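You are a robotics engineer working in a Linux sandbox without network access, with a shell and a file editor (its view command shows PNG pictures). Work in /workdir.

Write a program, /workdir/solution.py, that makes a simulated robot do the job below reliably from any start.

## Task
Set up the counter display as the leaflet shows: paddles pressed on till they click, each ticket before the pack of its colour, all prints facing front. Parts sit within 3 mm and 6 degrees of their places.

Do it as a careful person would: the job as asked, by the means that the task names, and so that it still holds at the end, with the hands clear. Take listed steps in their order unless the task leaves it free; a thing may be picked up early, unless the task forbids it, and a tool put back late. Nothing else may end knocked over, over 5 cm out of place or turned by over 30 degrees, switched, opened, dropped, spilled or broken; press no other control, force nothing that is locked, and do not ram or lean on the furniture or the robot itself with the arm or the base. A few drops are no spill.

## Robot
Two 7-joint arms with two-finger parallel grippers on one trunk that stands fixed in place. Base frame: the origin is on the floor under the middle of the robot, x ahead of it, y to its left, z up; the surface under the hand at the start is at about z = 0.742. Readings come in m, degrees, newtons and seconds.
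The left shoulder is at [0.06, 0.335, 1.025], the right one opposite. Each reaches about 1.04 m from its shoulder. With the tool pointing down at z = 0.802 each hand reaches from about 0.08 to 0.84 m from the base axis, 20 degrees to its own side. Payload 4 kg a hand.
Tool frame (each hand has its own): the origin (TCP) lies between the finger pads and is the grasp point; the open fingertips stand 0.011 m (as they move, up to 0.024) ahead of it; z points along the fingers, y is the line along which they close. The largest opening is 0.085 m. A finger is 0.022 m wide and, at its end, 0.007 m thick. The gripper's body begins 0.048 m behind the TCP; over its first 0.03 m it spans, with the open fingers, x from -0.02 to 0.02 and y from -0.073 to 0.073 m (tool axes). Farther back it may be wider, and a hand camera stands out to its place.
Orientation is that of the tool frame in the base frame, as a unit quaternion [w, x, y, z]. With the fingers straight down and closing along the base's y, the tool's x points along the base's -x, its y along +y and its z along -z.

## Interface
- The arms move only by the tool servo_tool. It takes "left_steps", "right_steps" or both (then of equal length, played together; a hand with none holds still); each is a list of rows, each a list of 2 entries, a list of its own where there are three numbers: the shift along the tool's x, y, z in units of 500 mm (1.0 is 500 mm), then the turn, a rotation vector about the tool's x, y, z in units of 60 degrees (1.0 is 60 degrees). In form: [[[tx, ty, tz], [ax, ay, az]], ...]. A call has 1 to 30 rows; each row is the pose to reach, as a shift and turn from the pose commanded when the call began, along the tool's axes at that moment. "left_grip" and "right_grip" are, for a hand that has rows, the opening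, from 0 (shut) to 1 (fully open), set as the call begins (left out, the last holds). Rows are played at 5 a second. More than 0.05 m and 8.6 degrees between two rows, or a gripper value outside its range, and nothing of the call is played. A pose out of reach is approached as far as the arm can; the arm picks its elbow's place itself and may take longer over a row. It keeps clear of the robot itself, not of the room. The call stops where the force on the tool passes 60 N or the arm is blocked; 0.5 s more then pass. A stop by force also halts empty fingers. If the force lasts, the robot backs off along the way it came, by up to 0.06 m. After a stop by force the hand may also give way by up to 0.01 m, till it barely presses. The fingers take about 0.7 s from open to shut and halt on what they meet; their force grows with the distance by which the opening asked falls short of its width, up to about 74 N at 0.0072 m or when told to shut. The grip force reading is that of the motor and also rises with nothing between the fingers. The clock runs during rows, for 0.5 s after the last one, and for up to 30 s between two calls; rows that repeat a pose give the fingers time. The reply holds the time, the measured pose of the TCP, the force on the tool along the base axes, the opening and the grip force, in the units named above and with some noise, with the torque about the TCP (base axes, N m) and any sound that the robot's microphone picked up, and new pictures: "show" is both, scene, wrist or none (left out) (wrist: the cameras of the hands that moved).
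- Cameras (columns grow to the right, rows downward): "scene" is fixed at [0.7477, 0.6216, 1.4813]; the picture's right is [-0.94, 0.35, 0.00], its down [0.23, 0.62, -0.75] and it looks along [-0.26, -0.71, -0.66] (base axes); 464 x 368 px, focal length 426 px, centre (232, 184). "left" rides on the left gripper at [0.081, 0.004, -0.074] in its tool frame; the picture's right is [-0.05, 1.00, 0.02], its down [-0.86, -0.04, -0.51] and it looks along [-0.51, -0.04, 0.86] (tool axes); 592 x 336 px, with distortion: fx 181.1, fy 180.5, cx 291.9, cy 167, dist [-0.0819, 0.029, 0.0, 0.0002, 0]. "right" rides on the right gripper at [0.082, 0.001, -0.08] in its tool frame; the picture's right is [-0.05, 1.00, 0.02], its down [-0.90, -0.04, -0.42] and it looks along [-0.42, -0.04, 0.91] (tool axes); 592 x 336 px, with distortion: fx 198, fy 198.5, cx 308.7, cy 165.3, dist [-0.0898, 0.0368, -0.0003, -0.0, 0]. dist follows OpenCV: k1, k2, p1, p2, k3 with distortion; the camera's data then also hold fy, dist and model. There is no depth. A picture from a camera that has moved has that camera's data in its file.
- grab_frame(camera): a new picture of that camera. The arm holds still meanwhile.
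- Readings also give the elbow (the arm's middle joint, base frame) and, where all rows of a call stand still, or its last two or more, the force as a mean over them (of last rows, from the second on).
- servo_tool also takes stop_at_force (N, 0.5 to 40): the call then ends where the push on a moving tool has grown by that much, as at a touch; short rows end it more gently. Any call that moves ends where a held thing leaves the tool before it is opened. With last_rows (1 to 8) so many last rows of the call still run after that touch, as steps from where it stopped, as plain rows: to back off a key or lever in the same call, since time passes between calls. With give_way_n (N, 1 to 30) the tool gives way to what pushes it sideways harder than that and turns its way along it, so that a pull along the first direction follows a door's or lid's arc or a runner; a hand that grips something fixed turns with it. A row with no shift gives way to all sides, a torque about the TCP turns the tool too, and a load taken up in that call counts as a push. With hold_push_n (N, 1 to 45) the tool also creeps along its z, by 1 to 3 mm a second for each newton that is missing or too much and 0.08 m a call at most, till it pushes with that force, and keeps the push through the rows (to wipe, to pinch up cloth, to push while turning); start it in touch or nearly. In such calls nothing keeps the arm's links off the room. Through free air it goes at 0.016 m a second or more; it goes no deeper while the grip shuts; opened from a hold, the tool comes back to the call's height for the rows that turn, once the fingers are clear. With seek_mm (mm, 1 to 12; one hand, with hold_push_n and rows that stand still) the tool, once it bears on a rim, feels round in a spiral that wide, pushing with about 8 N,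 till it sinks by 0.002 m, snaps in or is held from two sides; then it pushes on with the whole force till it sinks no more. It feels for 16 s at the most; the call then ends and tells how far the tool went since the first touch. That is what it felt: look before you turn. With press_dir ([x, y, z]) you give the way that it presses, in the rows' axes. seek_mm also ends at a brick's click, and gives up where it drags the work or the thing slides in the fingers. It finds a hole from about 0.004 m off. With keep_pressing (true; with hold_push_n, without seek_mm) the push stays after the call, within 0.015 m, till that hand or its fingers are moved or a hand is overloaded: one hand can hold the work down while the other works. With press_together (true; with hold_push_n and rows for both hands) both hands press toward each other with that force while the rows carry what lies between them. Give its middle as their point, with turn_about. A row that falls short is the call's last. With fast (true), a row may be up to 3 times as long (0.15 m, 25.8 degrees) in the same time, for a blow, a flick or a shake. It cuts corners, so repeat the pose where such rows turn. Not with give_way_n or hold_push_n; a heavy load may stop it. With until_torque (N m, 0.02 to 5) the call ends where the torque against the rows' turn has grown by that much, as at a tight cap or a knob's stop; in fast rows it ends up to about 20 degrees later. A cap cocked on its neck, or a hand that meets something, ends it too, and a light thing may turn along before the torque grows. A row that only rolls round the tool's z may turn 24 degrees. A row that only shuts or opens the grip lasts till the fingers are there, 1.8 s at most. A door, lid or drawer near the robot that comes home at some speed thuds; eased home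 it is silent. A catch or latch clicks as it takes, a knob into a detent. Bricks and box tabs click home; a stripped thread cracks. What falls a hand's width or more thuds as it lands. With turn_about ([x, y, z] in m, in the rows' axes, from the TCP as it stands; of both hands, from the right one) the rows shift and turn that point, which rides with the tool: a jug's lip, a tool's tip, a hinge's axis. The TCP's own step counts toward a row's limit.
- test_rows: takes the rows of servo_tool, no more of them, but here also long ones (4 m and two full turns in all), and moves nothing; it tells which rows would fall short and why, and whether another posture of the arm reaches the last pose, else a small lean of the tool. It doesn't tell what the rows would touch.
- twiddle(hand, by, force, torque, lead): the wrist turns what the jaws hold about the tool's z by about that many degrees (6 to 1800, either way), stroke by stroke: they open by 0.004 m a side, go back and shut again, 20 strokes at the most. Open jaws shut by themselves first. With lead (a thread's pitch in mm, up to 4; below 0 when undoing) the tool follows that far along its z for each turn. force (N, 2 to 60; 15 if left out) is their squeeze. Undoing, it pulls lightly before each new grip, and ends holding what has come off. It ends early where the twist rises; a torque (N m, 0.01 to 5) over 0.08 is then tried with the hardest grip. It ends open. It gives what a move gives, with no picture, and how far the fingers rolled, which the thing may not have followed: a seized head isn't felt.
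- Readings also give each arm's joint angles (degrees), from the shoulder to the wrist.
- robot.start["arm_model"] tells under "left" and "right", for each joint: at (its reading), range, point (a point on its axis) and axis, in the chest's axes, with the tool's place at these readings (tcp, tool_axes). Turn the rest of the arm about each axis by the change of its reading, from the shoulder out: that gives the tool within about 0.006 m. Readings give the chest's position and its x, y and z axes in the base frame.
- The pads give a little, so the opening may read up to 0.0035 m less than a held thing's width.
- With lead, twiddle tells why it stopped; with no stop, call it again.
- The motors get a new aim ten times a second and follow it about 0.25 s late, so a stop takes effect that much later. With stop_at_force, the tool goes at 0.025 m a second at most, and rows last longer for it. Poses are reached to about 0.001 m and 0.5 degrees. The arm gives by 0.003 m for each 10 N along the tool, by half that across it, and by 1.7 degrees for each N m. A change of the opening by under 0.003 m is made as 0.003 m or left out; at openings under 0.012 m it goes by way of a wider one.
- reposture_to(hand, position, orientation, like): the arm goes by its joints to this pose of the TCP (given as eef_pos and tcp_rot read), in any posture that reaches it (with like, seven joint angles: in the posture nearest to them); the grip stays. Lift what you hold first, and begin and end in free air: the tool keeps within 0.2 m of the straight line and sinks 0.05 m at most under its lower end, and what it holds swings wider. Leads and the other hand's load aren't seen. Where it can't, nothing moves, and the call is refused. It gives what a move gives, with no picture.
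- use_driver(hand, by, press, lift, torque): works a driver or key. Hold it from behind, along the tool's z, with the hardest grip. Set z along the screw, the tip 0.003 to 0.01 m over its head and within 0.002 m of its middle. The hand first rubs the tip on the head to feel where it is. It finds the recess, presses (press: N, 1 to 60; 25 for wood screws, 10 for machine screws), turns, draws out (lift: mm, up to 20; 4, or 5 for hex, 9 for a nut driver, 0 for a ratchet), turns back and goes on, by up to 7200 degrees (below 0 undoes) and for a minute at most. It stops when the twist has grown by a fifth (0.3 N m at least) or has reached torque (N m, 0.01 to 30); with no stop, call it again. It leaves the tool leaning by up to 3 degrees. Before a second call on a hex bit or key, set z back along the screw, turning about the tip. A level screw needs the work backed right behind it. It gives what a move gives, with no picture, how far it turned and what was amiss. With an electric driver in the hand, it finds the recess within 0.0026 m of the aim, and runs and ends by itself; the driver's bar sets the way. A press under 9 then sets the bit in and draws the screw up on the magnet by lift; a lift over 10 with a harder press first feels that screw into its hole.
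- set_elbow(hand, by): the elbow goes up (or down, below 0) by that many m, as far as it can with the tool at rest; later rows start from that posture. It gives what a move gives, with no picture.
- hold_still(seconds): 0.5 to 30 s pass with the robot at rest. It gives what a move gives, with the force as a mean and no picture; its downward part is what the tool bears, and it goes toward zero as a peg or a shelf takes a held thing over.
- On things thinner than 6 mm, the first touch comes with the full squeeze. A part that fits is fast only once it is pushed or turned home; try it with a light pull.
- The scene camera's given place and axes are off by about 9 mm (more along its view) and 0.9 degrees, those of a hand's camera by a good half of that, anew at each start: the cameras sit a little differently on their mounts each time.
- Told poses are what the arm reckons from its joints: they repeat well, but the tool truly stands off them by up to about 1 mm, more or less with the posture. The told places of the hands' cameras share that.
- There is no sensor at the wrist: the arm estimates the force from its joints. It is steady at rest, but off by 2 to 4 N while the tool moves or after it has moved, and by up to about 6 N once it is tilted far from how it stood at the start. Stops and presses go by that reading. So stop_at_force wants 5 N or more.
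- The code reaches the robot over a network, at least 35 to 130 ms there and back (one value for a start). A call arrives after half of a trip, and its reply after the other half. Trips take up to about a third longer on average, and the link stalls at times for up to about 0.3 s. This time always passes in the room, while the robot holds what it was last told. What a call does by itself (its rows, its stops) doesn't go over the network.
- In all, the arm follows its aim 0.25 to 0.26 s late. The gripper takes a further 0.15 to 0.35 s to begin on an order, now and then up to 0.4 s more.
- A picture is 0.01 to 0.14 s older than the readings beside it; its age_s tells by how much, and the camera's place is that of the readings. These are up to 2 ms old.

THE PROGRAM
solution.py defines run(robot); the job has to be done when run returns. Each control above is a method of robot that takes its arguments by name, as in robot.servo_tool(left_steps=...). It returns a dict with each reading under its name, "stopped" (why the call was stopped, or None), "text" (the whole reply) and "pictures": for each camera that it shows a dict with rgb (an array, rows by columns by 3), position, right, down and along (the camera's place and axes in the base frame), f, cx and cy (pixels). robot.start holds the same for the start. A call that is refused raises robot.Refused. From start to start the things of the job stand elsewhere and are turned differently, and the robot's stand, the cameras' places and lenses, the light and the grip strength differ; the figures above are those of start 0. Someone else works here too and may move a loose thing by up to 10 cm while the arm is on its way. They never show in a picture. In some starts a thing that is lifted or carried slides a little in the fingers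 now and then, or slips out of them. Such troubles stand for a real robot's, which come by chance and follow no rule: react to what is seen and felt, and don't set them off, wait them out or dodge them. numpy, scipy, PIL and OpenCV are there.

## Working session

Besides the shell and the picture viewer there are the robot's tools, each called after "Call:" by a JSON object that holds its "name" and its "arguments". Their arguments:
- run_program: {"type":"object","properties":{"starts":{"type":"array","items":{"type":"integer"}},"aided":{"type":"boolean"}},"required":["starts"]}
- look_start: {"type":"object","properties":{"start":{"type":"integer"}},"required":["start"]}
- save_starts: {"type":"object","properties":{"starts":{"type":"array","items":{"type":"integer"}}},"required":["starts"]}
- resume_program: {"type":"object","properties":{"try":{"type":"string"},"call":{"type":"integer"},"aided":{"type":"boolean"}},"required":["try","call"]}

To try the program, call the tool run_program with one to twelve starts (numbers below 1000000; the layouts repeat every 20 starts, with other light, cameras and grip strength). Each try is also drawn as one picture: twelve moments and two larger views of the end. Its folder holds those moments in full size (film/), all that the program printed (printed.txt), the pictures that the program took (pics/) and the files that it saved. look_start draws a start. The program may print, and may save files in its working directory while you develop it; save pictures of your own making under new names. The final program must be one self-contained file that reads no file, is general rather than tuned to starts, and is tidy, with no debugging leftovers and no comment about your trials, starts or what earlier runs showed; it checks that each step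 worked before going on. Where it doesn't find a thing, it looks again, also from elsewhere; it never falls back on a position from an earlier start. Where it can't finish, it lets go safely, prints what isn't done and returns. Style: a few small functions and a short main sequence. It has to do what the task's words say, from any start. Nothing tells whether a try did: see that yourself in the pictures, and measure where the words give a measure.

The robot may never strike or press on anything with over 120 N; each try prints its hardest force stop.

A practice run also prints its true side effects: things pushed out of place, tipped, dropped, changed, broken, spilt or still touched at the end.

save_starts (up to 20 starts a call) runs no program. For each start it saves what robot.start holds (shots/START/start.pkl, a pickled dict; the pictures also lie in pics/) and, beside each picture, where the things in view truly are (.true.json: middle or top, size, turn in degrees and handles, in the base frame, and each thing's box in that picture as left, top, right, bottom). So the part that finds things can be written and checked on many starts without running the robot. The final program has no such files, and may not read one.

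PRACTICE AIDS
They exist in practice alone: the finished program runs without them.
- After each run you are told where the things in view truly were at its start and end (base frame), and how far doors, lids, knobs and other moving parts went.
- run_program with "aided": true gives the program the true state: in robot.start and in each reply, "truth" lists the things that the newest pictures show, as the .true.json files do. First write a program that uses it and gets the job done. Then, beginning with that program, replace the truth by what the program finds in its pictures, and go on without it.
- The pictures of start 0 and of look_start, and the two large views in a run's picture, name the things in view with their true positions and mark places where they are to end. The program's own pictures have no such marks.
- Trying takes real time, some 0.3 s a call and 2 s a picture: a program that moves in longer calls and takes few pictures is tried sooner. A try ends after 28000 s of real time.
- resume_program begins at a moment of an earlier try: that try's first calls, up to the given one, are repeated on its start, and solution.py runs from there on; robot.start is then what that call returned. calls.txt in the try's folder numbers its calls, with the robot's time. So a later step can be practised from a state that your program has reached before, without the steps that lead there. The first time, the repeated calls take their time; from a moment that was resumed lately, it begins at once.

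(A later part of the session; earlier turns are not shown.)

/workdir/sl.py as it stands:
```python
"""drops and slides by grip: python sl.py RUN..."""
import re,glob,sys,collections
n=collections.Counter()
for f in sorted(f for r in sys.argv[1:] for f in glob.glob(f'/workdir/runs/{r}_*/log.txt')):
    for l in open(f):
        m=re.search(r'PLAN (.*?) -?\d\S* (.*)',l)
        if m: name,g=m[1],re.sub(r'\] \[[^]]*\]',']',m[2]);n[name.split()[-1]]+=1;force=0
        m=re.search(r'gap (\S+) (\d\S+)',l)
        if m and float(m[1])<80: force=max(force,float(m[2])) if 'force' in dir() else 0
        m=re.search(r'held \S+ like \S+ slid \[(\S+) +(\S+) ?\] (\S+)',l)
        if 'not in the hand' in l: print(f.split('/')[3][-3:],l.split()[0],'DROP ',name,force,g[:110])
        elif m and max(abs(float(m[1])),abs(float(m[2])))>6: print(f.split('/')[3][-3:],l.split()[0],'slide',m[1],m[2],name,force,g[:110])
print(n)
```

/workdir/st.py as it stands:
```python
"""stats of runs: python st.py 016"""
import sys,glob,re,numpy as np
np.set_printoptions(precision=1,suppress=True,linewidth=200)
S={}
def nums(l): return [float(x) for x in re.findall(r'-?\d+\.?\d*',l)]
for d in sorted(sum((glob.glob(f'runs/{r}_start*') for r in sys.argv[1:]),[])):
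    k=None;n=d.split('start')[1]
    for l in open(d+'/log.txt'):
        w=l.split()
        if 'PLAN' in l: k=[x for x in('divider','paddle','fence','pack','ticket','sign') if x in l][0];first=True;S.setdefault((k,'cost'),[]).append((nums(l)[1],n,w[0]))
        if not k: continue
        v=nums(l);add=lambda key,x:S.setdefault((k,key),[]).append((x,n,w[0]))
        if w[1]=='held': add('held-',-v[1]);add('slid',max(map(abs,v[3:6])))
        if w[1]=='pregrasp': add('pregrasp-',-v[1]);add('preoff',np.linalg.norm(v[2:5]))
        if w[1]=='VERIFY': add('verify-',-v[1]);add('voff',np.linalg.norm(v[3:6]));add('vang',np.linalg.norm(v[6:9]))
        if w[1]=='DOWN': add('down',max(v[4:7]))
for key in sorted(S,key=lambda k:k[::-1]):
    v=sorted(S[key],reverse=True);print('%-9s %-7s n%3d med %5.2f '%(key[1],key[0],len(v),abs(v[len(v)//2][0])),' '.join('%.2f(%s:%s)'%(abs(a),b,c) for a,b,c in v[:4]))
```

View /workdir/runs/019_start134/film.png

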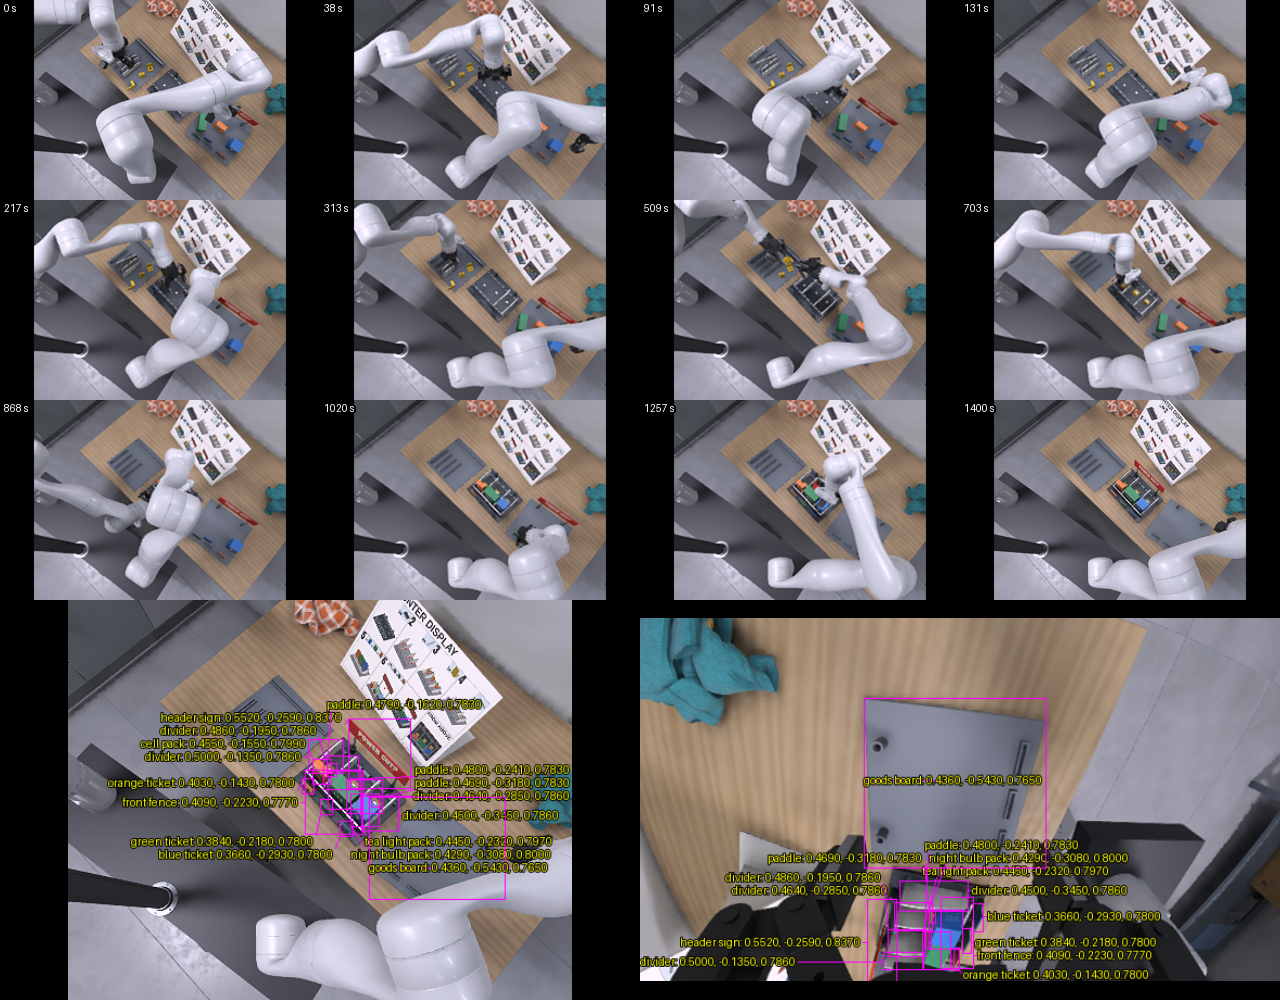

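```bash
cd /workdir && ls runs/019_start134/film | head -30; ls runs/019_start134/pics | tail -5; cat runs/019_start134/push.txt | head; tail -3 runs/019_start134/printed.txt; for d in runs/019_*; do echo $d $(cat $d/push.txt | tr '\n' ' ' | cut -c1-200); done; python st.py 019; python sl.py 019
```

```text
00_0s.png
01_38s.png
02_91s.png
03_131s.png
04_217s.png
05_313s.png
06_509s.png
07_703s.png
08_868s.png
09_1020s.png
10_1257s.png
11_1400s.png
797_left.png
800_right.json
800_right.png
801_left.json
801_left.png
clock: 577.2
left_eef_pos: [0.4297, 0.6402, 1.0205]
left_tcp_rot: [0.001, 0.709, 0.705, 0.002]
left_contact_force: [2.6, 0.0, 1.1]
left_mean force: [2.65, 0.19, 0.91]
left_torque: [0.06, 0.34, 0.03]
left_finger_gap: 0.0853
left_grip_force: 0.1
left_joint angles: [-7.3, 31.5, 55.4, 80.7, -25.9, 81.0, -27.0]
left_elbow: [0.2811, 0.3667, 1.381]
Setback: the sign is not in the hand
Setback: the sign is not where it was
The display is set up.
runs/019_start120 clock: 504.3 left_eef_pos: [0.464, -0.1514, 0.8667] left_tcp_rot: [0.333, 0.244, 0.907, -0.089] left_contact_force: [2.0, -0.1, -2.5] left_mean force: [2.13, -0.12, -2.65] left_torque: [-0.21, 0.13, 0
runs/019_start121 clock: 466.3 left_eef_pos: [0.4295, 0.6397, 1.0203] left_tcp_rot: [0.001, 0.708, 0.706, 0.001] left_contact_force: [0.3, -0.5, 0.4] left_mean force: [0.31, -0.5, 0.43] left_torque: [0.1, -0.25, -0.06]
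runs/019_start122 clock: 334.3 left_eef_pos: [0.6382, -0.0162, 0.8113] left_tcp_rot: [0.009, 0.986, -0.163, 0.029] left_contact_force: [-1.5, 2.3, 2.4] left_mean force: [1.71, -0.59, 6.2] left_torque: [-0.31, 0.12, -0.
runs/019_start123 clock: 520.9 left_eef_pos: [0.4301, 0.64, 1.0204] left_tcp_rot: [0.0, 0.707, 0.707, -0.001] left_contact_force: [-0.6, 0.5, -1.8] left_mean force: [-0.61, 0.18, -1.72] left_torque: [-0.04, -0.18, -0.0
runs/019_start124 clock: 253.4 left_eef_pos: [0.6214, -0.0691, 0.8042] left_tcp_rot: [-0.004, -0.133, 0.991, -0.004] left_contact_force: [1.8, -0.7, 9.2] left_mean force: [0.61, 0.88, 8.57] left_torque: [-0.09, 0.26, -
runs/019_start126 clock: 481.5 left_eef_pos: [0.4869, -0.0145, 0.8232] left_tcp_rot: [0.343, -0.001, 0.939, -0.002] left_contact_force: [2.6, -1.7, -0.7] left_mean force: [2.6, -1.73, -0.67] left_torque: [0.1, 0.37, -0
runs/019_start128 clock: 338.0 left_eef_pos: [0.5083, -0.1676, 0.8156] left_tcp_rot: [-0.002, -0.049, 0.999, -0.002] left_contact_force: [-0.9, -1.2, -0.9] left_mean force: [-1.73, -1.23, 3.54] left_torque: [0.2, -0.14
runs/019_start131 clock: 433.5 left_eef_pos: [0.5224, -0.1906, 0.7865] left_tcp_rot: [0.0, -0.298, 0.955, 0.0] left_contact_force: [-5.6, 6.3, 17.8] left_mean force: [-5.32, 5.87, 16.05] left_torque: [0.3, -0.06, -0.01
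runs/019_start132 clock: 450.4 left_eef_pos: [0.5982, -0.0134, 0.7876] left_tcp_rot: [0.001, -0.674, 0.738, -0.001] left_contact_force: [-4.7, 3.3, 18.0] left_mean force: [-3.96, 2.74, 16.08] left_torque: [0.28, 0.26,
runs/019_start133 clock: 457.4 left_eef_pos: [0.4296, 0.6405, 1.0206] left_tcp_rot: [-0.001, 0.708, 0.706, 0.001] left_contact_force: [1.5, -1.8, 0.3] left_mean force: [1.61, -1.83, 0.28] left_torque: [0.34, 0.33, -0.0
runs/019_start134 clock: 577.2 left_eef_pos: [0.4297, 0.6402, 1.0205] left_tcp_rot: [0.001, 0.709, 0.705, 0.002] left_contact_force: [2.6, 0.0, 1.1] left_mean force: [2.65, 0.19, 0.91] left_torque: [0.06, 0.34, 0.03] l
runs/019_start135 clock: 490.6 left_eef_pos: [0.4297, 0.6394, 1.0208] left_tcp_rot: [-0.001, 0.705, 0.709, 0.001] left_contact_force: [0.7, 0.6, 0.8] left_mean force: [0.73, 0.6, 0.85] left_torque: [-0.12, 0.14, -0.07]
cost      divider n 50 med  0.80  3.60(121:141) 2.90(123:144) 2.70(135:142) 2.70(122:144)
cost      fence   n 12 med  1.60  2.00(123:366) 1.80(121:361) 1.60(135:343) 1.60(134:394)
cost      pack    n 36 med  1.30  3.40(131:391) 3.30(135:373) 2.40(134:456) 2.40(132:359)
cost      paddle  n 37 med  0.70  2.10(123:275) 1.00(133:206) 1.00(126:315) 0.90(131:250)
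cost      sign    n 14 med  0.60  10.00(124:612) 6.20(133:571) 3.80(126:578) 3.10(135:583)
cost      ticket  n 36 med  4.10  7.70(134:584) 5.60(134:547) 5.60(120:636) 5.30(132:523)
down      divider n 49 med  1.40  14.10(124:115) 4.50(128:211) 3.20(131:144) 3.00(128:179)
down      fence   n 12 med  0.80  3.30(120:458) 2.90(131:387) 1.40(124:404) 1.30(126:383)
down      pack    n 39 med  0.80  47.90(135:429) 47.70(135:439) 47.60(120:491) 2.70(126:444)
down      paddle  n 36 med  1.70  2.50(134:293) 2.50(122:256) 2.40(121:236) 2.30(121:277)
down      sign    n 12 med  1.30  2.10(124:641) 1.90(134:739) 1.80(128:602) 1.70(120:701)
down      ticket  n 36 med  1.20  3.20(135:511) 3.20(126:541) 3.10(132:553) 3.00(132:484)
held-     divider n150 med  0.85  0.66(134:108) 0.70(134:135) 0.70(128:168) 0.71(131:144)
held-     fence   n 37 med  0.86  0.73(120:454) 0.77(128:362) 0.80(128:359) 0.80(124:400)
held-     pack    n117 med  0.71  0.45(124:475) 0.52(128:424) 0.53(131:447) 0.53(128:427)
held-     paddle  n129 med  0.70  0.45(134:293) 0.51(123:258) 0.53(126:264) 0.53(122:363)
held-     sign    n 37 med  0.63  0.27(128:592) 0.46(124:637) 0.49(133:594) 0.52(133:597)
held-     ticket  n109 med  0.68  0.38(124:574) 0.44(131:534) 0.44(128:526) 0.44(128:523)
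pregrasp- divider n 50 med  0.93  0.72(128:88) 0.73(121:182) 0.78(128:123) 0.87(135:86)
pregrasp- fence   n 12 med  0.93  0.78(134:400) 0.78(123:372) 0.78(122:389) 0.82(131:369)
pregrasp- pack    n 36 med  0.92  0.85(135:381) 0.88(126:454) 0.88(124:419) 0.89(135:459)
pregrasp- paddle  n 37 med  0.84  0.62(120:371) 0.70(134:315) 0.70(120:337) 0.76(134:360)
pregrasp- sign    n 14 med  0.86  0.18(134:678) 0.40(133:582) 0.83(124:622) 0.84(134:719)
pregrasp- ticket  n 36 med  0.84  0.69(134:557) 0.70(128:510) 0.70(124:588) 0.73(131:516)
preoff    divider n 50 med  0.45  1.90(135:86) 1.55(120:150) 1.30(120:87) 0.92(132:122)
preoff    fence   n 12 med  0.50  0.86(132:333) 0.79(128:347) 0.71(120:436) 0.57(131:369)
preoff    pack    n 36 med  0.54  1.18(131:400) 1.14(132:432) 1.06(126:454) 0.95(135:381)
preoff    paddle  n 37 med  0.50  3.66(120:371) 1.81(135:275) 1.57(133:217) 1.27(135:213)
preoff    sign    n 14 med  0.42  1.17(135:594) 0.81(126:589) 0.72(134:719) 0.70(133:582)
preoff    ticket  n 36 med  0.32  1.08(134:557) 1.03(123:501) 0.94(134:594) 0.91(128:476)
slid      divider n150 med  0.60  12.10(128:101) 11.80(131:197) 11.60(128:168) 11.50(122:133)
slid      fence   n 37 med  0.60  3.80(120:454) 2.90(120:458) 2.40(132:355) 1.80(124:404)
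slid      pack    n117 med  0.40  1.70(128:401) 1.50(121:445) 1.30(122:469) 1.30(121:422)
slid      paddle  n129 med  0.50  4.10(120:383) 2.20(134:265) 1.80(126:336) 1.70(135:321)
slid      sign    n 37 med  0.40  26.40(128:592) 11.80(132:579) 5.10(128:595) 3.00(133:594)
slid      ticket  n109 med  0.80  2.30(134:580) 2.20(128:565) 2.20(121:546) 2.00(132:553)
vang      divider n 48 med  0.46  1.95(120:206) 1.61(131:178) 1.28(134:209) 1.21(124:191)
vang      fence   n 12 med  1.10  3.10(122:412) 2.90(132:359) 2.50(120:462) 1.80(124:408)
vang      pack    n 36 med  0.46  1.06(122:473) 1.02(121:426) 0.84(128:435) 0.78(135:481)
vang      paddle  n 36 med  0.68  1.27(131:284) 1.22(128:249) 1.21(134:382) 1.21(124:319)
vang      sign    n 12 med  0.30  1.80(124:645) 0.89(133:605) 0.71(134:743) 0.60(123:629)
vang      ticket  n 36 med  0.84  2.64(132:488) 2.15(124:544) 1.91(128:569) 1.65(124:578)
verify-   divider n 48 med  0.85  0.77(128:112) 0.78(134:146) 0.78(124:160) 0.78(120:173)
verify-   fence   n 12 med  0.91  0.79(124:408) 0.81(131:391) 0.81(123:396) 0.84(133:374)
verify-   pack    n 36 med  0.86  0.77(134:486) 0.79(133:408) 0.79(131:423) 0.79(120:505)
verify-   paddle  n 36 med  0.82  0.70(124:319) 0.71(128:249) 0.75(128:292) 0.78(120:274)
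verify-   sign    n 12 med  0.85  0.57(124:645) 0.66(128:606) 0.71(123:629) 0.78(135:616)
verify-   ticket  n 36 med  0.80  0.67(134:618) 0.67(134:584) 0.67(128:569) 0.67(128:534)
voff      divider n 48 med  1.17  3.19(128:183) 2.60(124:223) 2.54(135:142) 2.52(128:215)
voff      fence   n 12 med  1.02  2.17(132:359) 1.91(128:371) 1.84(122:412) 1.55(120:462)
voff      pack    n 36 med  0.81  1.74(128:435) 1.59(131:479) 1.56(131:423) 1.49(135:453)
voff      paddle  n 36 med  1.21  1.96(131:284) 1.83(124:319) 1.64(128:292) 1.62(120:274)
voff      sign    n 12 med  1.24  5.41(124:645) 2.39(134:743) 2.37(123:629) 1.73(133:605)
voff      ticket  n 36 med  0.91  3.33(132:488) 2.71(124:544) 2.48(135:515) 1.99(128:500)
120 124 DROP  divider 54.7 | l ('y', (0, 0, 39), -15, 0) [-2.4 0. 46.2]
120 344 DROP  paddle 54.7 | l ('y', (0, 0, 36), 0, 180) [-0. 0. 48.7]
122 133 slide 3.2 11.5 divider 67.5 | l ('y', (22, 0, 43), -15, 0) [18.8 0. 50.6]
128 101 slide -0.3 12.1 divider 78.9 | r ('y', (0, 0, 39), 0, 180) [-0. 0. 48.2]
128 168 slide 2.3 11.6 divider 78.8 | l ('y', (-22, 0, 35), 0, 0) [-21.9 0. 44.2]
128 204 slide -0.6 9.5 divider 78.7 | l ('y', (0, 0, 39), 0, 0) [-0. 0. 48.2]
128 592 slide 0.9 26.4 sign 79.1 | r ('y', (0, 0, 142), 0, 0) [-0. 0. 150.6]
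131 98 slide 0.6 8.7 divider 79.5 | r ('y', (0, 0, 39), 0, 180) [-0. 0. 45.5]
131 197 slide 1.5 11.8 divider 79.9 | l ('y', (0, 0, 39), -15, 0) [-3.7 0. 50. ]
132 579 slide -2.8 11.8 sign 85.0 | r ('y', (0, 0, 142), 15, 0) [2.4 0. 144.6]
134 161 DROP  divider 88.2 | l ('y', (-22, 0, 35), 0, 0) [-21.2 0. 48.1]
134 635 DROP  sign 88.6 | r ('y', (0, 0, 142), 0, 0) [-0. 0. 146.3]
Counter({'divider': 50, 'paddle': 37, 'pack': 36, 'ticket': 36, 'sign': 14, 'fence': 12})
```

```bash
cd /workdir && cat src/k_handle.py
```

```text
# ---------------------------------------------------------------- handling the parts

def close_on(part, place, grasp):
    """Move in from the stand-off and grip the part; a soft one only lightly."""
    arm = grasp.arm
    arm.move(place @ grasp.hold @ shift(z=-0.04))
    arm.move(place @ grasp.hold, 0.025, stop_at_force=8)
    reached = grasp.hold @ shift(z=(inv(place @ grasp.hold) @ arm.tool)[2, 3])
    opening, asked = arm.gap, max(0, grasp.width - (0.0011 if part.kind.is_soft else 0.0045))
    if len(pad_patch(part.shape, reached, grasp.width)) > 0.3 * len(pad_patch(part.shape, grasp.hold, grasp.width)):
        arm.grip(asked)
        arm.empty_gap = 0 if part.kind.is_soft else asked + 0.8 * MM
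        if arm.empty_gap < arm.gap < grasp.width + 0.002:
            arm.part, arm.held = part, inv(grasp.hold)
            return
        arm.grip(opening)
    arm.move(arm.tool @ STAND_OFF)
    raise Trouble(f"the fingers did not get hold of the {part.kind.name}")


def let_go(arm, opening):
    arm.part.last_seen, arm.part = arm.tool[:3, 3], None
    arm.grip(opening)
    arm.move(arm.tool @ STAND_OFF, 0.06)


def pick(bench, part, grasp):
    arm = grasp.arm
    bench.park(bench.other(arm))
    bench.open_hand(arm, grasp.openings[0])
    bench.travel(arm, part.place @ grasp.hold @ STAND_OFF)
    place, score = confirm(bench, part, [arm.look()], part.place, (1.5, 1.5, 0.3, 0.5, 0.2, 0.4))
    log('pregrasp %.2f' % score, (inv(part.place) @ place)[:3, 3] * 1000, rotvec(inv(part.place) @ place) / DEG, where(part, place))  # DEV
    if score < 0.25 or misfit(part.shape, place, part.place) > 0.006:
        raise Trouble(f"the {part.kind.name} is not where it was")
    close_on(part, place, grasp)
    bench.note(part, None)
    if part.stands_on_edge(place):
        work_loose(arm, part.shape.size[0])
    else:
        arm.move(shift(z=0.03) @ arm.tool, 0.05)


def work_loose(arm, length):
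    """Lift a plate, turning it a little to and fro as it leaves its slot, so that it does not jam there."""
    foot = shift(*(arm.tool @ arm.held)[:3, 3])
    steps = zip((4, 8, 11, 12, 12, 13, 13, 14, 22, 30, 30), (0, 0, 0, 0.5, 1, 0, -1, -0.5, 0, 0, 0))
    arm.follow([shift(z=rise * MM) @ foot @ turn("z", sway * 0.15 / length) @ inv(foot) @ arm.tool for rise, sway in steps])


def shoves(bench, part):
    """The ways to push a part along one of its axes with the shut fingertips: (cost, part, arm, start, step)."""
    bodies, middle, points = bench.bodies(part), part.last_seen, apply(part.place, part.shape.points[::4])
    tip = shift(*middle[:2], max(points[:, 2].min(), middle[2] - 0.008))
    for axis in [axis * sign for axis in part.place[:3, :3].T for sign in (1, -1) if abs(axis[2]) < 0.75]:
        step, frame = np.r_[0.042 * unit(axis[:2]), 0], tip @ turn("z", np.arctan2(axis[1], axis[0]) / DEG)
        moved = np.vstack([points + step * share for share in (0.1, 0.2, 0.4, 1)])
        room = np.min([shape.distance(apply(inv(at), moved)) for shape, at in bodies], 0).clip(max=0.03).mean()
        doubts = sum(norm(middle + step - aim) < 0.015 for aim in bench.shoves) + part.stands_on_edge(part.place)
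        for arm, flip, aside in itertools.product(bench.arms, (0, 90, 180, 270), (0, -0.006, 0.006)):
            start = frame @ shift(y=aside) @ turn("z", flip) @ DOWN @ shift(z=-fingertip(0))
            while clearance(hand_bodies(start, 0), [(part.shape, part.place)], 0.004) < 0.004:
                start = shift(*-0.06 * step) @ start
            ends = start, shift(*step) @ start
            before, after = (clearance(hand_bodies(tool, 0), bodies, 0.004) for tool in ends)
            strain = sum(arm.posture(tool)[0] for tool in ends) + flip % 180 / 45
            if before > MM and strain < np.inf:
                yield strain + 30 * doubts - 2000 * (room + after) - 20 * step[0], part, arm, start, step


def shove(bench, parts):
    """Push one of the parts, which the fingers cannot get round, a little way to where it has more room."""
    options = [option for part in parts if part.searches > 1 for option in shoves(bench, part)]
    if options:
        _, bench.concern, arm, start, step = min(options, key=first)
        log('SHOVE %.1f' % _, len(options), start[:3, 3] * 1000, step * 1000)  # DEV
        bench.shoves.append(bench.concern.last_seen + step)
        bench.park(bench.other(arm))
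        bench.open_hand(arm, 0)
        bench.travel(arm, start @ STAND_OFF)
        arm.move(start, 0.02, stop_at_force=6)
        arm.move(shift(*step[:2], MM) @ arm.tool, 0.02, stop_at_force=7)
        arm.move(shift(*-0.05 * step) @ arm.tool @ STAND_OFF, 0.06)


def hand_over(bench, part, given, taken):
    """Pass the part from one hand to the other, which grips it anew."""
    giver, taker = given.arm, taken.arm
    place = meeting_place(bench, part, (given, taken))
    bench.travel(giver, place @ inv(giver.held))
    bench.open_hand(taker, taken.wide)
    bench.travel(taker, place @ taken.hold @ WELL_BACK)
    place = locate_held(bench, giver, look_with_both(bench, giver))
    taker.move(place @ taken.hold @ STAND_OFF, 0.06)
    close_on(part, locate_held(bench, giver, look_with_both(bench, giver)), taken)
    let_go(giver, given.wide)
    giver.move(giver.tool @ inv(STAND_OFF) @ WELL_BACK)
    bench.park(giver)


def bring_over(bench, arm, goal):
    """Take the held part to a little above the goal, and the other hand's camera to where it sees it."""
    bench.park(bench.other(arm))
    bench.travel(arm, shift(z=0.028) @ bench.base @ goal @ inv(arm.held))
    take_watch(bench, arm, bench.base @ goal)


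def align(bench, arm, goal):
    """Correct the hand's pose until both cameras see the held part at the goal (in the base's frame)."""
    for _ in range(5):
        place = locate_over_base(bench, arm)
        log('off %.1f' % (misfit(arm.part.shape, place, bench.base @ goal) * 1000))  # DEV
        if apart(place, bench.base @ goal)[1] > 20:
            bring_over(bench, arm, goal)
        else:
            arm.reach(bench.base @ goal @ inv(place) @ arm.tool, 0.05)
        if misfit(arm.part.shape, place, bench.base @ goal) < 0.0025:
            return


def lower(arm, depth):
    """Take the held part straight down; a rigid one that lands on a rim feels round for the way in."""
    bottom = shift(z=-depth) @ arm.tool
    arm.move(bottom, 0.012, stop_at_force=7)
    if arm.tool[2, 3] - bottom[2, 3] > 0.006 and not arm.part.kind.is_soft:
        arm.follow([arm.tool] * 3, hold_push_n=8, seek_mm=2, press_dir=(-arm.tool[2, :3]).tolist())


def put(bench, part, grasp, goal):
    """Lower the held part to its goal, and let go once it is seen to be there."""
    arm, height = grasp.arm, part.kind.guide * bench.scale + 0.004
    above = shift(z=height) @ goal
    bring_over(bench, arm, above)
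    for nudge in [(0, 0), (0, 0), (-MM, 0), (MM, 0), (0, MM), (0, -MM)] * 2:
        align(bench, arm, above @ shift(*nudge))
        start = arm.tool
        if clearance(hand_bodies(shift(z=-height) @ start, arm.gap), bench.bodies(), MM) < -0.004:
            break
        lower(arm, height + MM)
        error = apply(inv(bench.base @ goal) @ locate_over_base(bench, arm), part.shape.corners) - part.shape.corners
        log('DOWN', error.mean(0) * 1000, abs(error).max(0) * 1000)  # DEV
        if (abs(error) < (0.0035, 0.0035, 0.0055)).all():
            return let_go(arm, min(grasp.openings[-1], grasp.width + 0.009))
        arm.move(shift(z=0.006) @ start, 0.04)
    raise Trouble(f"the {part.kind.name} does not go into its place")


def check(bench, arm, part, goal):
    """Look whether the part that has been let go sits at its goal."""
    views = look_at_base(bench, arm, part, bench.base @ goal)
    place, support = refine(views, part.shape, bench.base @ goal, [2] * 6, (4, 3, 2, 1.5), bench.bodies(part))
    log('VERIFY %.2f %.2f' % (support, likeness(views, part, place, bench.bodies(part))), (inv(bench.base @ goal) @ place)[:3, 3] * 1000, rotvec(inv(bench.base @ goal) @ place) / DEG, where(part, bench.base @ goal))  # DEV
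    if support > 0.4:
        face_up(bench, part, place, views)
    if part.seat and not part.front_known:
        inspect(bench, part)
    if not part.seat:
        raise Trouble(f"the {part.kind.name} does not sit in its place")


def press_home(bench, seat):
    """Press a paddle's foot down on its stud with the shut fingertips until it clicks."""
    foot = bench.base @ seat.goal @ shift(0, 19 * bench.scale, 12 * bench.scale)
    options = []
    for arm, yaw, tilt in itertools.product(bench.arms, (0, 180), (0, -8, 8)):
        tool = foot @ turn("z", yaw) @ turn("y", tilt) @ DOWN @ shift(z=-fingertip(0))
        distance, angle = apart(tool, arm.tool)
        options.append((arm.posture(shift(z=0.05) @ tool)[0] + abs(tilt) / 2 + 5 * distance + angle / 90, arm, tool))
    _, arm, tool = min(options, key=first)
    bench.park(bench.other(arm))
    bench.open_hand(arm, 0)
    bench.travel(arm, shift(z=0.012) @ tool)
    arm.sounds = ""
    arm.move(tool, 0.012, stop_at_force=7)
    for force in (18, 32, 45):
        if not has_clicked(arm):
            arm.follow([arm.tool] * 10, hold_push_n=force)
    seat.has_clicked = has_clicked(arm)
    arm.move(shift(z=0.07) @ arm.tool, 0.06)
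    if not seat.has_clicked:
        raise Trouble("a paddle has not clicked")


def has_clicked(arm):
    return "snap" in arm.sounds or "click" in arm.sounds


def set_down(bench, arm):
    """Free the hand: lower what it holds squarely on to a clear spot of the counter beside the base."""
    rest = resting(arm.part.shape, min(QUARTER_TURNS, key=lambda rotation: rotation[2, :3] @ arm.held[2, :3]))
    spots = apply(bench.base, box((0, -0.08, 0.08), (-0.135, 0.135), [0]))
    for spot, yaw in itertools.product(sorted(spots, key=lambda spot: abs(spot[0] - 0.5)), range(0, 360, 45)):
        tool = shift(*spot) @ turn("z", heading(bench.base) + yaw) @ rest @ inv(arm.held)
        tool = shift(z=bench.table - lowest(arm.bodies(tool))) @ tool
        if bench.is_clear(arm, tool, 0.008) and bench.route(arm, shift(z=0.04) @ tool):
            bench.travel(arm, shift(z=0.04) @ tool)
            break
    arm.move(shift(z=bench.table - lowest(arm.bodies(arm.tool))) @ arm.tool, 0.02, stop_at_force=7)
    let_go(arm, arm.gap + 0.009)


# ---------------------------------------------------------------- the job

def fill(bench, seat):
    """Take a part of the right kind to the seat."""
    parts = [part for part in bench.parts if part.kind is seat.kind and not part.seat]
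    for part in parts:
        if not part.front_known:
            inspect(bench, part)
    way = plan(bench, parts, seat)
    if way is None:
        shove(bench, parts)
        raise Trouble(f"there is no room to grasp the {seat.kind.name}")
    part, grasps, goal = way
    bench.concern, part.tried = part, (*part.tried, *grasps)
    pick(bench, part, grasps[0])
    for given, taken in zip(grasps, grasps[1:]):
        hand_over(bench, part, given, taken)
    arm = grasps[-1].arm
    arm.sounds = ""
    put(bench, part, grasps[-1], goal)
    seat.has_clicked = seat.kind is PADDLE and has_clicked(arm)
    check(bench, arm, part, goal)
    bench.concern = None


def carry_on(bench):
    """Put right what the last setback has left, and fill the open seats in their order."""
    for arm in bench.arms:
        if arm.part:
            bench.park(bench.other(arm))
            set_down(bench, arm)
    if bench.concern:
        survey(bench, bench.concern.last_seen)
        bench.concern = None
    while bench.open_seats():
        seat, lost = bench.open_seats()[0], [part for part in bench.parts if part.place is None]
        if lost:
            search(bench, lost[0])
        elif any(part.seat is seat for part in bench.parts):
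            press_home(bench, seat)
        else:
            fill(bench, seat)


def attempt(step, bench, tries):
    """Run a step, again after each setback; give up after so many setbacks at the same seat."""
    setbacks = Counter()
    while max(setbacks.values(), default=0) < tries:
        try:
            step(bench)
            return True
        except Trouble as trouble:
            log('TROUBLE', trouble)  # DEV
            print("Setback:", trouble)
            setbacks[len(bench.open_seats())] += 1
    return False


def stand_clear(bench):
    for arm in bench.arms:
        if arm.part:
            set_down(bench, arm)
    for arm in bench.arms:
        bench.park(arm)


def run(robot):
    bench = Bench(robot)
    hook(bench)  # DEV
    if not attempt(get_ready, bench, 2):
        return print("Not done: the display has not been started.")
    attempt(carry_on, bench, 6)
    attempt(stand_clear, bench, 3)
    missing = [seat.kind.name for seat in bench.open_seats()]
    print("Not done: " + ", ".join(missing) if missing else "The display is set up.")
```

```bash
cd /workdir && wc -l src/*.py && cat src/a_geometry.py src/c_vision.py src/d_search.py | grep -v '# DEV'
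```

```text
  182 src/a_geometry.py
  103 src/b_models.py
  144 src/c_vision.py
  105 src/d_search.py
  175 src/e_arm.py
  187 src/f_bench.py
  198 src/g_survey.py
  112 src/g_tumbled.py
  124 src/h_setup.py
  201 src/i_plan.py
  100 src/j_watch.py
  278 src/k_handle.py
   31 src/xdev.py
 1940 total
"""Sets up the counter display: dividers, paddles, fence, packs, tickets and header sign."""
import heapq
import itertools
from collections import Counter, namedtuple
from dataclasses import dataclass, replace
from functools import cached_property, lru_cache, partial
from operator import itemgetter

import cv2
import numpy as np
from numpy.linalg import inv, norm
from scipy.optimize import least_squares
from scipy.spatial import ConvexHull
from scipy.spatial.transform import Rotation

MM = 0.001
DEG = np.pi / 180
first = itemgetter(0)


# ---------------------------------------------------------------- poses (4 x 4 matrices)

def pose(position=(0, 0, 0), rotation=None):
    matrix = np.eye(4)
    matrix[:3, 3] = position
    if rotation is not None:
        matrix[:3, :3] = rotation
    return matrix


def shift(x=0.0, y=0.0, z=0.0):
    return pose((x, y, z))


def turn(axis, degrees):
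    return twist(np.eye(6)[3 + "xyz".index(axis)] * degrees * DEG)


def twist(six):
    """The pose given by a shift and a rotation vector."""
    return pose(six[:3], cv2.Rodrigues(np.array(six[3:6], float))[0])


def rotvec(matrix):
    return Rotation.from_matrix(matrix[:3, :3]).as_rotvec()


def apply(matrix, points):
    return np.asarray(points) @ matrix[:3, :3].T + matrix[:3, 3]


def heading(matrix):
    return np.arctan2(matrix[1, 0], matrix[0, 0]) / DEG


def apart(a, b):
    """Distance (m) and angle (degrees) between two poses."""
    return norm(a[:3, 3] - b[:3, 3]), norm(rotvec(inv(a) @ b)) / DEG


def unit(vectors):
    return vectors / (norm(vectors, axis=-1, keepdims=True) + 1e-12)


DOWN = turn("y", 180)
QUARTER_TURNS = [pose(rotation=rotation) for rotation in
                 sorted(Rotation.create_group("O").as_matrix().round(), key=np.trace, reverse=True)]


# ---------------------------------------------------------------- shapes

def box(xs, ys, zs):
    return np.array(list(itertools.product(xs, ys, zs)), float)


def span(middle, size):
    return middle - size / 2, middle + size / 2


def rod(x, y, radius, zs):
    angles = np.arange(16) * np.pi / 8
    return np.array([(x + radius * np.cos(a), y + radius * np.sin(a), z) for a in angles for z in zs])


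def walls(outer_x, outer_y, inner_x, inner_y, zs):
    """Four boxes round a rectangular hole."""
    return ([box(outer_x, ys, zs) for ys in zip(outer_y, inner_y)]
            + [box(xs, inner_y, zs) for xs in zip(outer_x, inner_x)])


def hull_edges(hull):
    """Each edge's two ends and the normals of its two faces."""
    for face, neighbours in enumerate(hull.neighbors):
        for corner, other in enumerate(neighbours):
            one, two = hull.equations[[face, other], :3]
            if other > face and one @ two < 0.9999:
                yield *hull.points[np.delete(hull.simplices[face], corner)], one, two


class Shape:
    """A union of convex solids, with sample points along the edges that can show."""

    def __init__(self, solids, scale, step=2.5 * MM):
        self.scale, self.solids = scale, [np.asarray(solid, float) * scale for solid in solids]
        self.corners = np.vstack(self.solids)
        self.low, self.high = self.corners.min(0), self.corners.max(0)
        self.middle, self.size = (self.low + self.high) / 2, self.high - self.low
        hulls = [ConvexHull(solid) for solid in self.solids]
        self.planes = [np.unique(hull.equations.round(7), axis=0) for hull in hulls]
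        self.edges = np.array([edge for hull in hulls for edge in hull_edges(hull)])
        counts = np.maximum(1, (norm(self.edges[:, 1] - self.edges[:, 0], axis=1) / step).round().astype(int))
        samples = np.array([(a + (b - a) * (k + 0.5) / count, (b - a) / count, one, two)
                            for (a, b, one, two), count in zip(self.edges, counts) for k in range(count)])
        point, _, one, two = samples.transpose(1, 0, 2)
        past_one = self.distance(point + 0.2 * MM * (one - 0.5 * two)) < 0
        past_two = self.distance(point + 0.2 * MM * (two - 0.5 * one)) < 0
        past_both = self.distance(point + 0.2 * MM * (one + two)) < 0
        shows = np.where(past_both, past_one != past_two, past_one == past_two)
        self.points, self.tangents, self.one, self.two = samples[shows].transpose(1, 0, 2)

    @cached_property
    def filling(self):
        """Points spread evenly through the shape's inside."""
        points = self.low + self.size * (np.outer(np.arange(2000), (0.8191725, 0.6710436, 0.5497005)) % 1)
        return points[self.distance(points) < -MM][:100]

    @cached_property
    def long_edges(self):
        """The ends of the longer sharp edges, and the normals of the faces that meet there."""
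        a, b, one, two = self.edges.transpose(1, 0, 2)
        edges = self.edges[(norm(b - a, axis=1) > 0.02) & ((one * two).sum(1) < 0.8)]
        return edges[:, :2], edges[:, 2:]

    @cached_property
    def turns(self):
        """The turns that leave the first solid much as it was, beginning with no turn."""
        size = np.ptp(self.solids[0], axis=0)
        middle = self.solids[0].min(0) + size / 2
        return [shift(*middle) @ rotation @ shift(*-middle) for rotation in QUARTER_TURNS
                if np.allclose(abs(apply(rotation, size)), size, rtol=0.13)]

    def distance(self, points):
        """A lower bound of each point's distance from the shape; below zero inside."""
        return np.min([(points @ p[:, :3].T + p[:, 3]).max(-1) for p in self.planes], axis=0)

    def hides(self, eye, points):
        """Which of the points the shape hides from the eye."""
        rays = eye - points
        hidden = np.zeros(len(points), bool)
        near = np.flatnonzero(norm(np.cross(unit(rays), self.middle - points), axis=1) < norm(self.size) / 2)
        for planes in self.planes if len(near) else ():
            start = planes[:, :3] @ points[near].T + planes[:, 3:] + 0.03 * MM
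            rate = planes[:, :3] @ rays[near].T + 1e-12
            crossing = -start / rate
            hidden[near] |= (np.where(rate < 0, crossing, 0).max(0, initial=0)
                             < np.where(rate > 0, crossing, 1).min(0, initial=1))
        return hidden


def clearance(ones, others, enough=0.06):
    """The least distance between two lists of (shape, pose), up to enough."""
    least = enough
    for (a, at_a), (b, at_b) in itertools.product(ones, others):
        if norm(apply(at_a, a.middle) - apply(at_b, b.middle)) - (norm(a.size) + norm(b.size)) / 2 < least:
            relative = inv(at_a) @ at_b
            for shape, points in ((a, apply(relative, b.points)), (b, apply(inv(relative), a.points))):
                near = points[(abs(points - shape.middle) - shape.size / 2).max(1) < least]
                least = min(least, shape.distance(near).min()) if len(near) else least
    return least


def hidden(bodies, eye, points):
    """Which of the points the bodies (shape, pose) hide from the eye."""
    return np.any([shape.hides(apply(inv(at), eye), apply(inv(at), points)) for shape, at in bodies], axis=0)


def overlaps(points, bodies, within=MM, share=0.25):
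    return any((shape.distance(apply(inv(at), points)) < within).mean() > share for shape, at in bodies)


def lowest(bodies):
    return min(apply(place, shape.corners)[:, 2].min() for shape, place in bodies)


# ---------------------------------------------------------------- pictures and model fitting

HUES = {"red": (0, 17), "orange": (21, 11), "yellow": (48, 14), "green": (138, 28), "blue": (216, 18)}


def colour_map(rgb, grey, colour):
    if colour not in HUES:
        return np.clip(0.6 * np.log((rgb / grey).min(2) + 0.05) + 0.45, 0, 1)
    hue, saturation, value = cv2.split(cv2.cvtColor(rgb / grey, cv2.COLOR_RGB2HSV))
    saturation += 0.15 * np.clip((rgb[..., :2].min(2) - 240) / 10, 0, 1)
    middle, width = HUES[colour]
    pale = 0.2 if colour in ("green", "blue") else 0.45
    return (np.clip(3 - 2 * abs((hue - middle + 180) % 360 - 180) / width, 0, 1)
            * np.clip((saturation - pale) / 0.15, 0, 1) * np.clip(value / 0.15 - 1, 0, 1))


class View:
    """One picture of a hand camera, with what is needed to project into it."""

    def __init__(self, arm, picture, other_hand=()):
        self.arm, self.lens, self.other_hand, self.maps = arm, picture, other_hand, {}
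        self.rgb = cv2.GaussianBlur(np.asarray(picture["rgb"], np.float32), (0, 0), 0.5)
        axes = np.column_stack([picture[key] for key in ("right", "down", "along")])
        self.told = pose(picture["position"], Rotation.from_matrix(axes).as_matrix())
        self.tool, self.hand = arm.tool, hand_shape(round(arm.gap, 3))

    @property
    def camera(self):
        return self.told @ self.arm.mount_error

    @property
    def eye(self):
        return self.camera[:3, 3]

    def pixels(self, points):
        """Pixels of points given in the camera's frame."""
        depth = np.maximum(points[..., 2], 0.01)
        x, y = points[..., 0] / depth, points[..., 1] / depth
        k1, k2, p1, p2, k3 = self.lens.get("dist", np.zeros(5))
        r2 = np.minimum(x * x + y * y, 2.2)
        gain = 1 + r2 * (k1 + r2 * (k2 + r2 * k3))
        u = x * gain + 2 * p1 * x * y + p2 * (r2 + 2 * x * x)
        v = y * gain + 2 * p2 * x * y + p1 * (r2 + 2 * y * y)
        lens = self.lens
        return np.stack([lens["f"] * u + lens["cx"], lens.get("fy", lens["f"]) * v + lens["cy"]], -1)

    def frames(self, points, margin=4):
        """Which of the points (camera frame) fall within the picture."""
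        pixels = self.pixels(points)
        inside = (pixels > margin) & (pixels < np.array(self.rgb.shape[1::-1]) - 1 - margin)
        return inside.all(-1) & (norm(points[..., :2], axis=-1) < 1.45 * points[..., 2])

    def sees(self, points, blockers=()):
        """Which of the points (camera frame) neither the hands nor the blockers (shape, pose) hide."""
        seen = self.frames(points)
        for shape, place in [(self.hand, self.tool), *self.other_hand, *blockers]:
            into = inv(place) @ self.camera
            seen[seen] = ~shape.hides(into[:3, 3], apply(into, points[seen]))
        return seen

    def values(self, image, points, blockers=()):
        """The image's values at points in the room; NaN where they do not show."""
        local = apply(inv(self.camera), points)
        values = sample(image, self.pixels(local)[None])[0]
        values[~self.sees(local, blockers)] = np.nan
        return values

    def shades(self, points, colour, blockers=()):
        return self.values(self.colour_map(colour), points, blockers)

    def colour_map(self, colour):
        """How much each pixel looks like the colour, from 0 to 1."""
        key = colour, *self.arm.grey
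        if key not in self.maps:
            self.maps[key] = colour_map(self.rgb, self.arm.grey, colour)
        return self.maps[key]

    def edges(self, shape, relative, blockers):
        """Indices of the shape's edge samples that show, at this pose in the camera's frame."""
        eye = inv(relative)[:3, 3]
        rays = eye - shape.points
        one, two = (rays * shape.one).sum(1) > 0, (rays * shape.two).sum(1) > 0
        sharp = (shape.one * shape.two).sum(1) < 0.8
        index = np.flatnonzero((one != two) | (one & sharp))
        index = index[self.sees(apply(relative, shape.points[index]), blockers)]
        return index[~shape.hides(eye, shape.points[index])]

    def match(self, shape, relative, index, reach):
        """Seek a picture edge within reach pixels across each sample: pixel, normal, offset, strength, length."""
        points = apply(relative, shape.points[index])
        pixels = self.pixels(points)
        along = self.pixels(points + shape.tangents[index] @ relative[:3, :3].T) - pixels
        length, along = norm(along, axis=1), unit(along)
        normal = along[:, ::-1] * (1, -1)
        steps = np.arange(-reach - 1, reach + 1.1, 0.5)
        line = pixels[:, None] + steps[:, None] * normal[:, None]
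        profile = sum(sample(self.rgb, line + side * along[:, None]) for side in (-1.2, 0, 1.2)) / 3
        slope = norm(profile[:, 2:] - profile[:, :-2], axis=2)
        before, peak, after = slope[:, :-2], slope[:, 1:-1], slope[:, 2:]
        offsets = steps[2:-2] + 0.25 * (after - before) / np.maximum(2 * peak - before - after, 1e-6)
        peak = peak * ((peak >= before) & (peak > after) & (peak > 3.5))
        best = np.arange(len(index)), np.argmax(np.sqrt(peak) * np.exp(-(steps[2:-2] / reach) ** 2), 1)
        return pixels, normal, np.where(peak[best] > 0, offsets[best], reach), peak[best], length


def sample(image, pixels):
    """The image's values at a 2-D array of pixels."""
    if not pixels.size:
        return np.zeros(pixels.shape[:-1] + image.shape[2:])
    return cv2.remap(image, pixels.astype(np.float32), None, cv2.INTER_CUBIC, borderMode=cv2.BORDER_REPLICATE)


def fit(sights, relatives, spread, reaches):
    """Adjust parameters until the model's edges lie on those of the pictures.

    sights lists (view, shape, blockers); relatives(x) gives each shape's pose in its camera's frame;
    spread is how far each parameter is expected to be from zero.
    Returns the parameters and the share of the visible edges that the pictures bear out.
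    """
    spread = np.asarray(spread, float)
    x = np.zeros(len(spread))
    for reach in reaches:
        now = np.array(relatives(x))
        rates = np.array([np.array(relatives(x + step)) - now for step in np.diag(spread) * 1e-3]) * 1e3
        rows = []
        for k, (view, shape, blockers) in enumerate(sights):
            index = view.edges(shape, now[k], blockers)
            pixels, normal, *found = view.match(shape, now[k], index, reach)
            points = apply(now[k], shape.points[index])
            pull = ((view.pixels(points + 1e-5 * np.eye(3)[:, None]) - pixels) * normal).sum(2).T * 1e5
            lever = pull[:, :, None] * np.c_[shape.points[index], np.ones(len(index))][:, None]
            rows.append((lever.reshape(-1, 12) @ rates[:, k, :3].reshape(-1, 12).T, *found))
        jacobian, offset, strength, length = map(np.concatenate, zip(*rows))
        trust = np.minimum(length / 3, 1) * np.minimum(strength / 25, 1)
        step = np.zeros(len(x))
        for width in np.geomspace(reach / 2, max(0.3, reach / 8), 5):
            weight = trust / (width ** 2 + (offset - jacobian @ step) ** 2)
            step = np.linalg.solve((jacobian.T * weight) @ jacobian + 4 * np.eye(len(x)),
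                                   jacobian.T @ (weight * offset) - 4 * x / spread)
        x = x + step * spread
    agrees = (strength > 0) & (abs(offset - jacobian @ step) < 0.7)
    return x, length @ agrees / (length.sum() + 20)


# ---------------------------------------------------------------- searching the counter


class Layers:
    """Level slices through a region, each holding what the views agree on there: colour and edge direction."""

    def __init__(self, views, colour, low, high, cell):
        self.cell, self.slices = cell, {}
        self.grid = np.stack(np.meshgrid(*(np.arange(a, b, cell) for a, b in zip(low[:2], high[:2]))), -1)
        self.images = [(view, np.dstack([view.rgb, view.colour_map(colour)])) for view in views]

    def at(self, height):
        level = round(height / (2 * MM))
        if level not in self.slices:
            self.slices[level] = self.slice(level * 2 * MM)
        return self.slices[level]

    def slice(self, height):
        size = self.grid.shape[1::-1]
        coarse = cv2.resize(self.grid, (size[0] // 4, size[1] // 4))
        points = np.dstack([coarse, np.full(coarse.shape[:2], height)])
        total, count = np.zeros((*self.grid.shape[:2], 3), np.float32), np.float32(0.7)
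        for view, image in self.images:
            local = apply(inv(view.camera), points)
            seen = view.sees(local.reshape(-1, 3)).reshape(coarse.shape[:2]) & (norm(local, axis=2) < 0.6)
            if seen.any():
                flat = sample(image, cv2.resize(view.pixels(local), size))
                dx, dy = (cv2.Sobel(flat[..., :3], -1, *way) / 8 for way in ((1, 0), (0, 1)))
                xx, yy, xy = (np.einsum("ijk,ijk->ij", a, b) for a, b in ((dx, dx), (dy, dy), (dx, dy)))
                weight = cv2.resize(seen.astype(np.float32), size)[..., None] ** 2
                total += weight * np.dstack([flat[..., 3], (xx - yy) / (xx + yy + 100), 2 * xy / (xx + yy + 100)])
                count = count + weight
        return cv2.GaussianBlur(total / count, (0, 0), 0.5).transpose(2, 0, 1).copy()


def top_outline(shape, rest):
    """Points round the upward faces of a shape resting so, and their level outward directions."""
    one, two = shape.one @ rest[:3, :3].T, shape.two @ rest[:3, :3].T
    points = apply(rest, shape.points)
    open_above = ~shape.hides(9 * rest[2, :3], shape.points + 0.3 * MM * (shape.one + shape.two))
    index = np.flatnonzero(((one[:, 2] > 0.35) != (two[:, 2] > 0.35)) & open_above)
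    outward = unit(np.where(one[:, 2:] > 0.35, two, one)[:, :2])
    sides = np.unique(np.where(one[:, 2:] > 0.35, shape.two, shape.one)[index].round(), axis=0, return_inverse=True)[1]
    groups = [index[sides.ravel() == side] for side in np.unique(sides)]
    index = np.concatenate([group[np.linspace(0, len(group) - 0.01, np.clip(len(group), 7, 24)).astype(int)]
                            for group in groups])
    return points[index], outward[index]


def scan(layers, shape, rest, floor, yaws, colour_weight):
    """Slide and turn the resting shape over the region; the likeliest (score, pose) of each turn."""
    outline, outward = top_outline(shape, rest)
    border = int(norm(outline[:, :2], axis=1).max() / layers.cell) + 4
    rows, columns = np.array(layers.grid.shape[:2]) - 2 * border
    found = []
    for yaw in yaws:
        spin = turn("z", yaw)
        score = np.zeros((rows, columns), np.float32)
        for point, (nx, ny) in zip(apply(spin, outline), outward @ spin[:2, :2].T):
            layer = layers.at(floor + point[2])
            terms = ((0, -1.3, colour_weight), (0, 2, -colour_weight), (1, 0, nx * nx - ny * ny), (2, 0, 2 * nx * ny))
            for channel, out, weight in terms:
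                column = border + round(point[0] / layers.cell + nx * out)
                row = border + round(point[1] / layers.cell + ny * out)
                cv2.scaleAdd(layer[channel, row:row + rows, column:column + columns], float(weight), score, score)
        for _ in range(4):
            _, best, _, (column, row) = cv2.minMaxLoc(score)
            cv2.circle(score, (column, row), round(0.012 / layers.cell), -99, -1)
            found.append((best / len(outline), shift(*layers.grid[row + border, column + border], floor) @ spin @ rest))
    return found


def distinct(scored, count, distance=0.012, angle=25):
    """The best-scored poses that differ from each other."""
    kept = []
    for _, place in sorted(scored, key=first, reverse=True):
        if not any(norm(place[:3, 3] - other[:3, 3]) < distance and apart(place, other)[1] < angle for other in kept):
            kept.append(place)
            if len(kept) == count:
                break
    return kept


def refine(views, shape, place, spread, reaches, blockers=(), pivot=None):
    """The pose near the given one that fits the views best, and its support. spread: mm and degrees, own axes."""
    pivot = shape.middle if pivot is None else pivot

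    def moved(x):
        return place @ shift(*pivot) @ twist(x) @ shift(*-pivot)

    into = np.array([inv(view.camera) for view in views])
    x, support = fit([(view, shape, blockers) for view in views], lambda x: into @ moved(x),
                     np.multiply(spread, [MM] * 3 + [DEG] * 3), reaches)
    return moved(x), support


def spot_base(view, shape, middle, radius, yaws):
    """The base's pose as this one view shows it, and its support."""
    layers = Layers([view], "white", middle - radius - 0.19, middle + radius + 0.19, 2.5 * MM)
    scored = [entry for rise in (-0.024, -0.012, 0, 0.012, 0.024)
              for entry in scan(layers, shape, np.eye(4), middle[2] + rise, yaws, 0)]
    fits = [refine([view], shape, place, (5, 5, 10, 1, 1, 3), (5, 4, 3, 2, 2)) for place in distinct(scored, 6, 0.008, 5)]
    return max(fits, key=lambda entry: entry[1])
```

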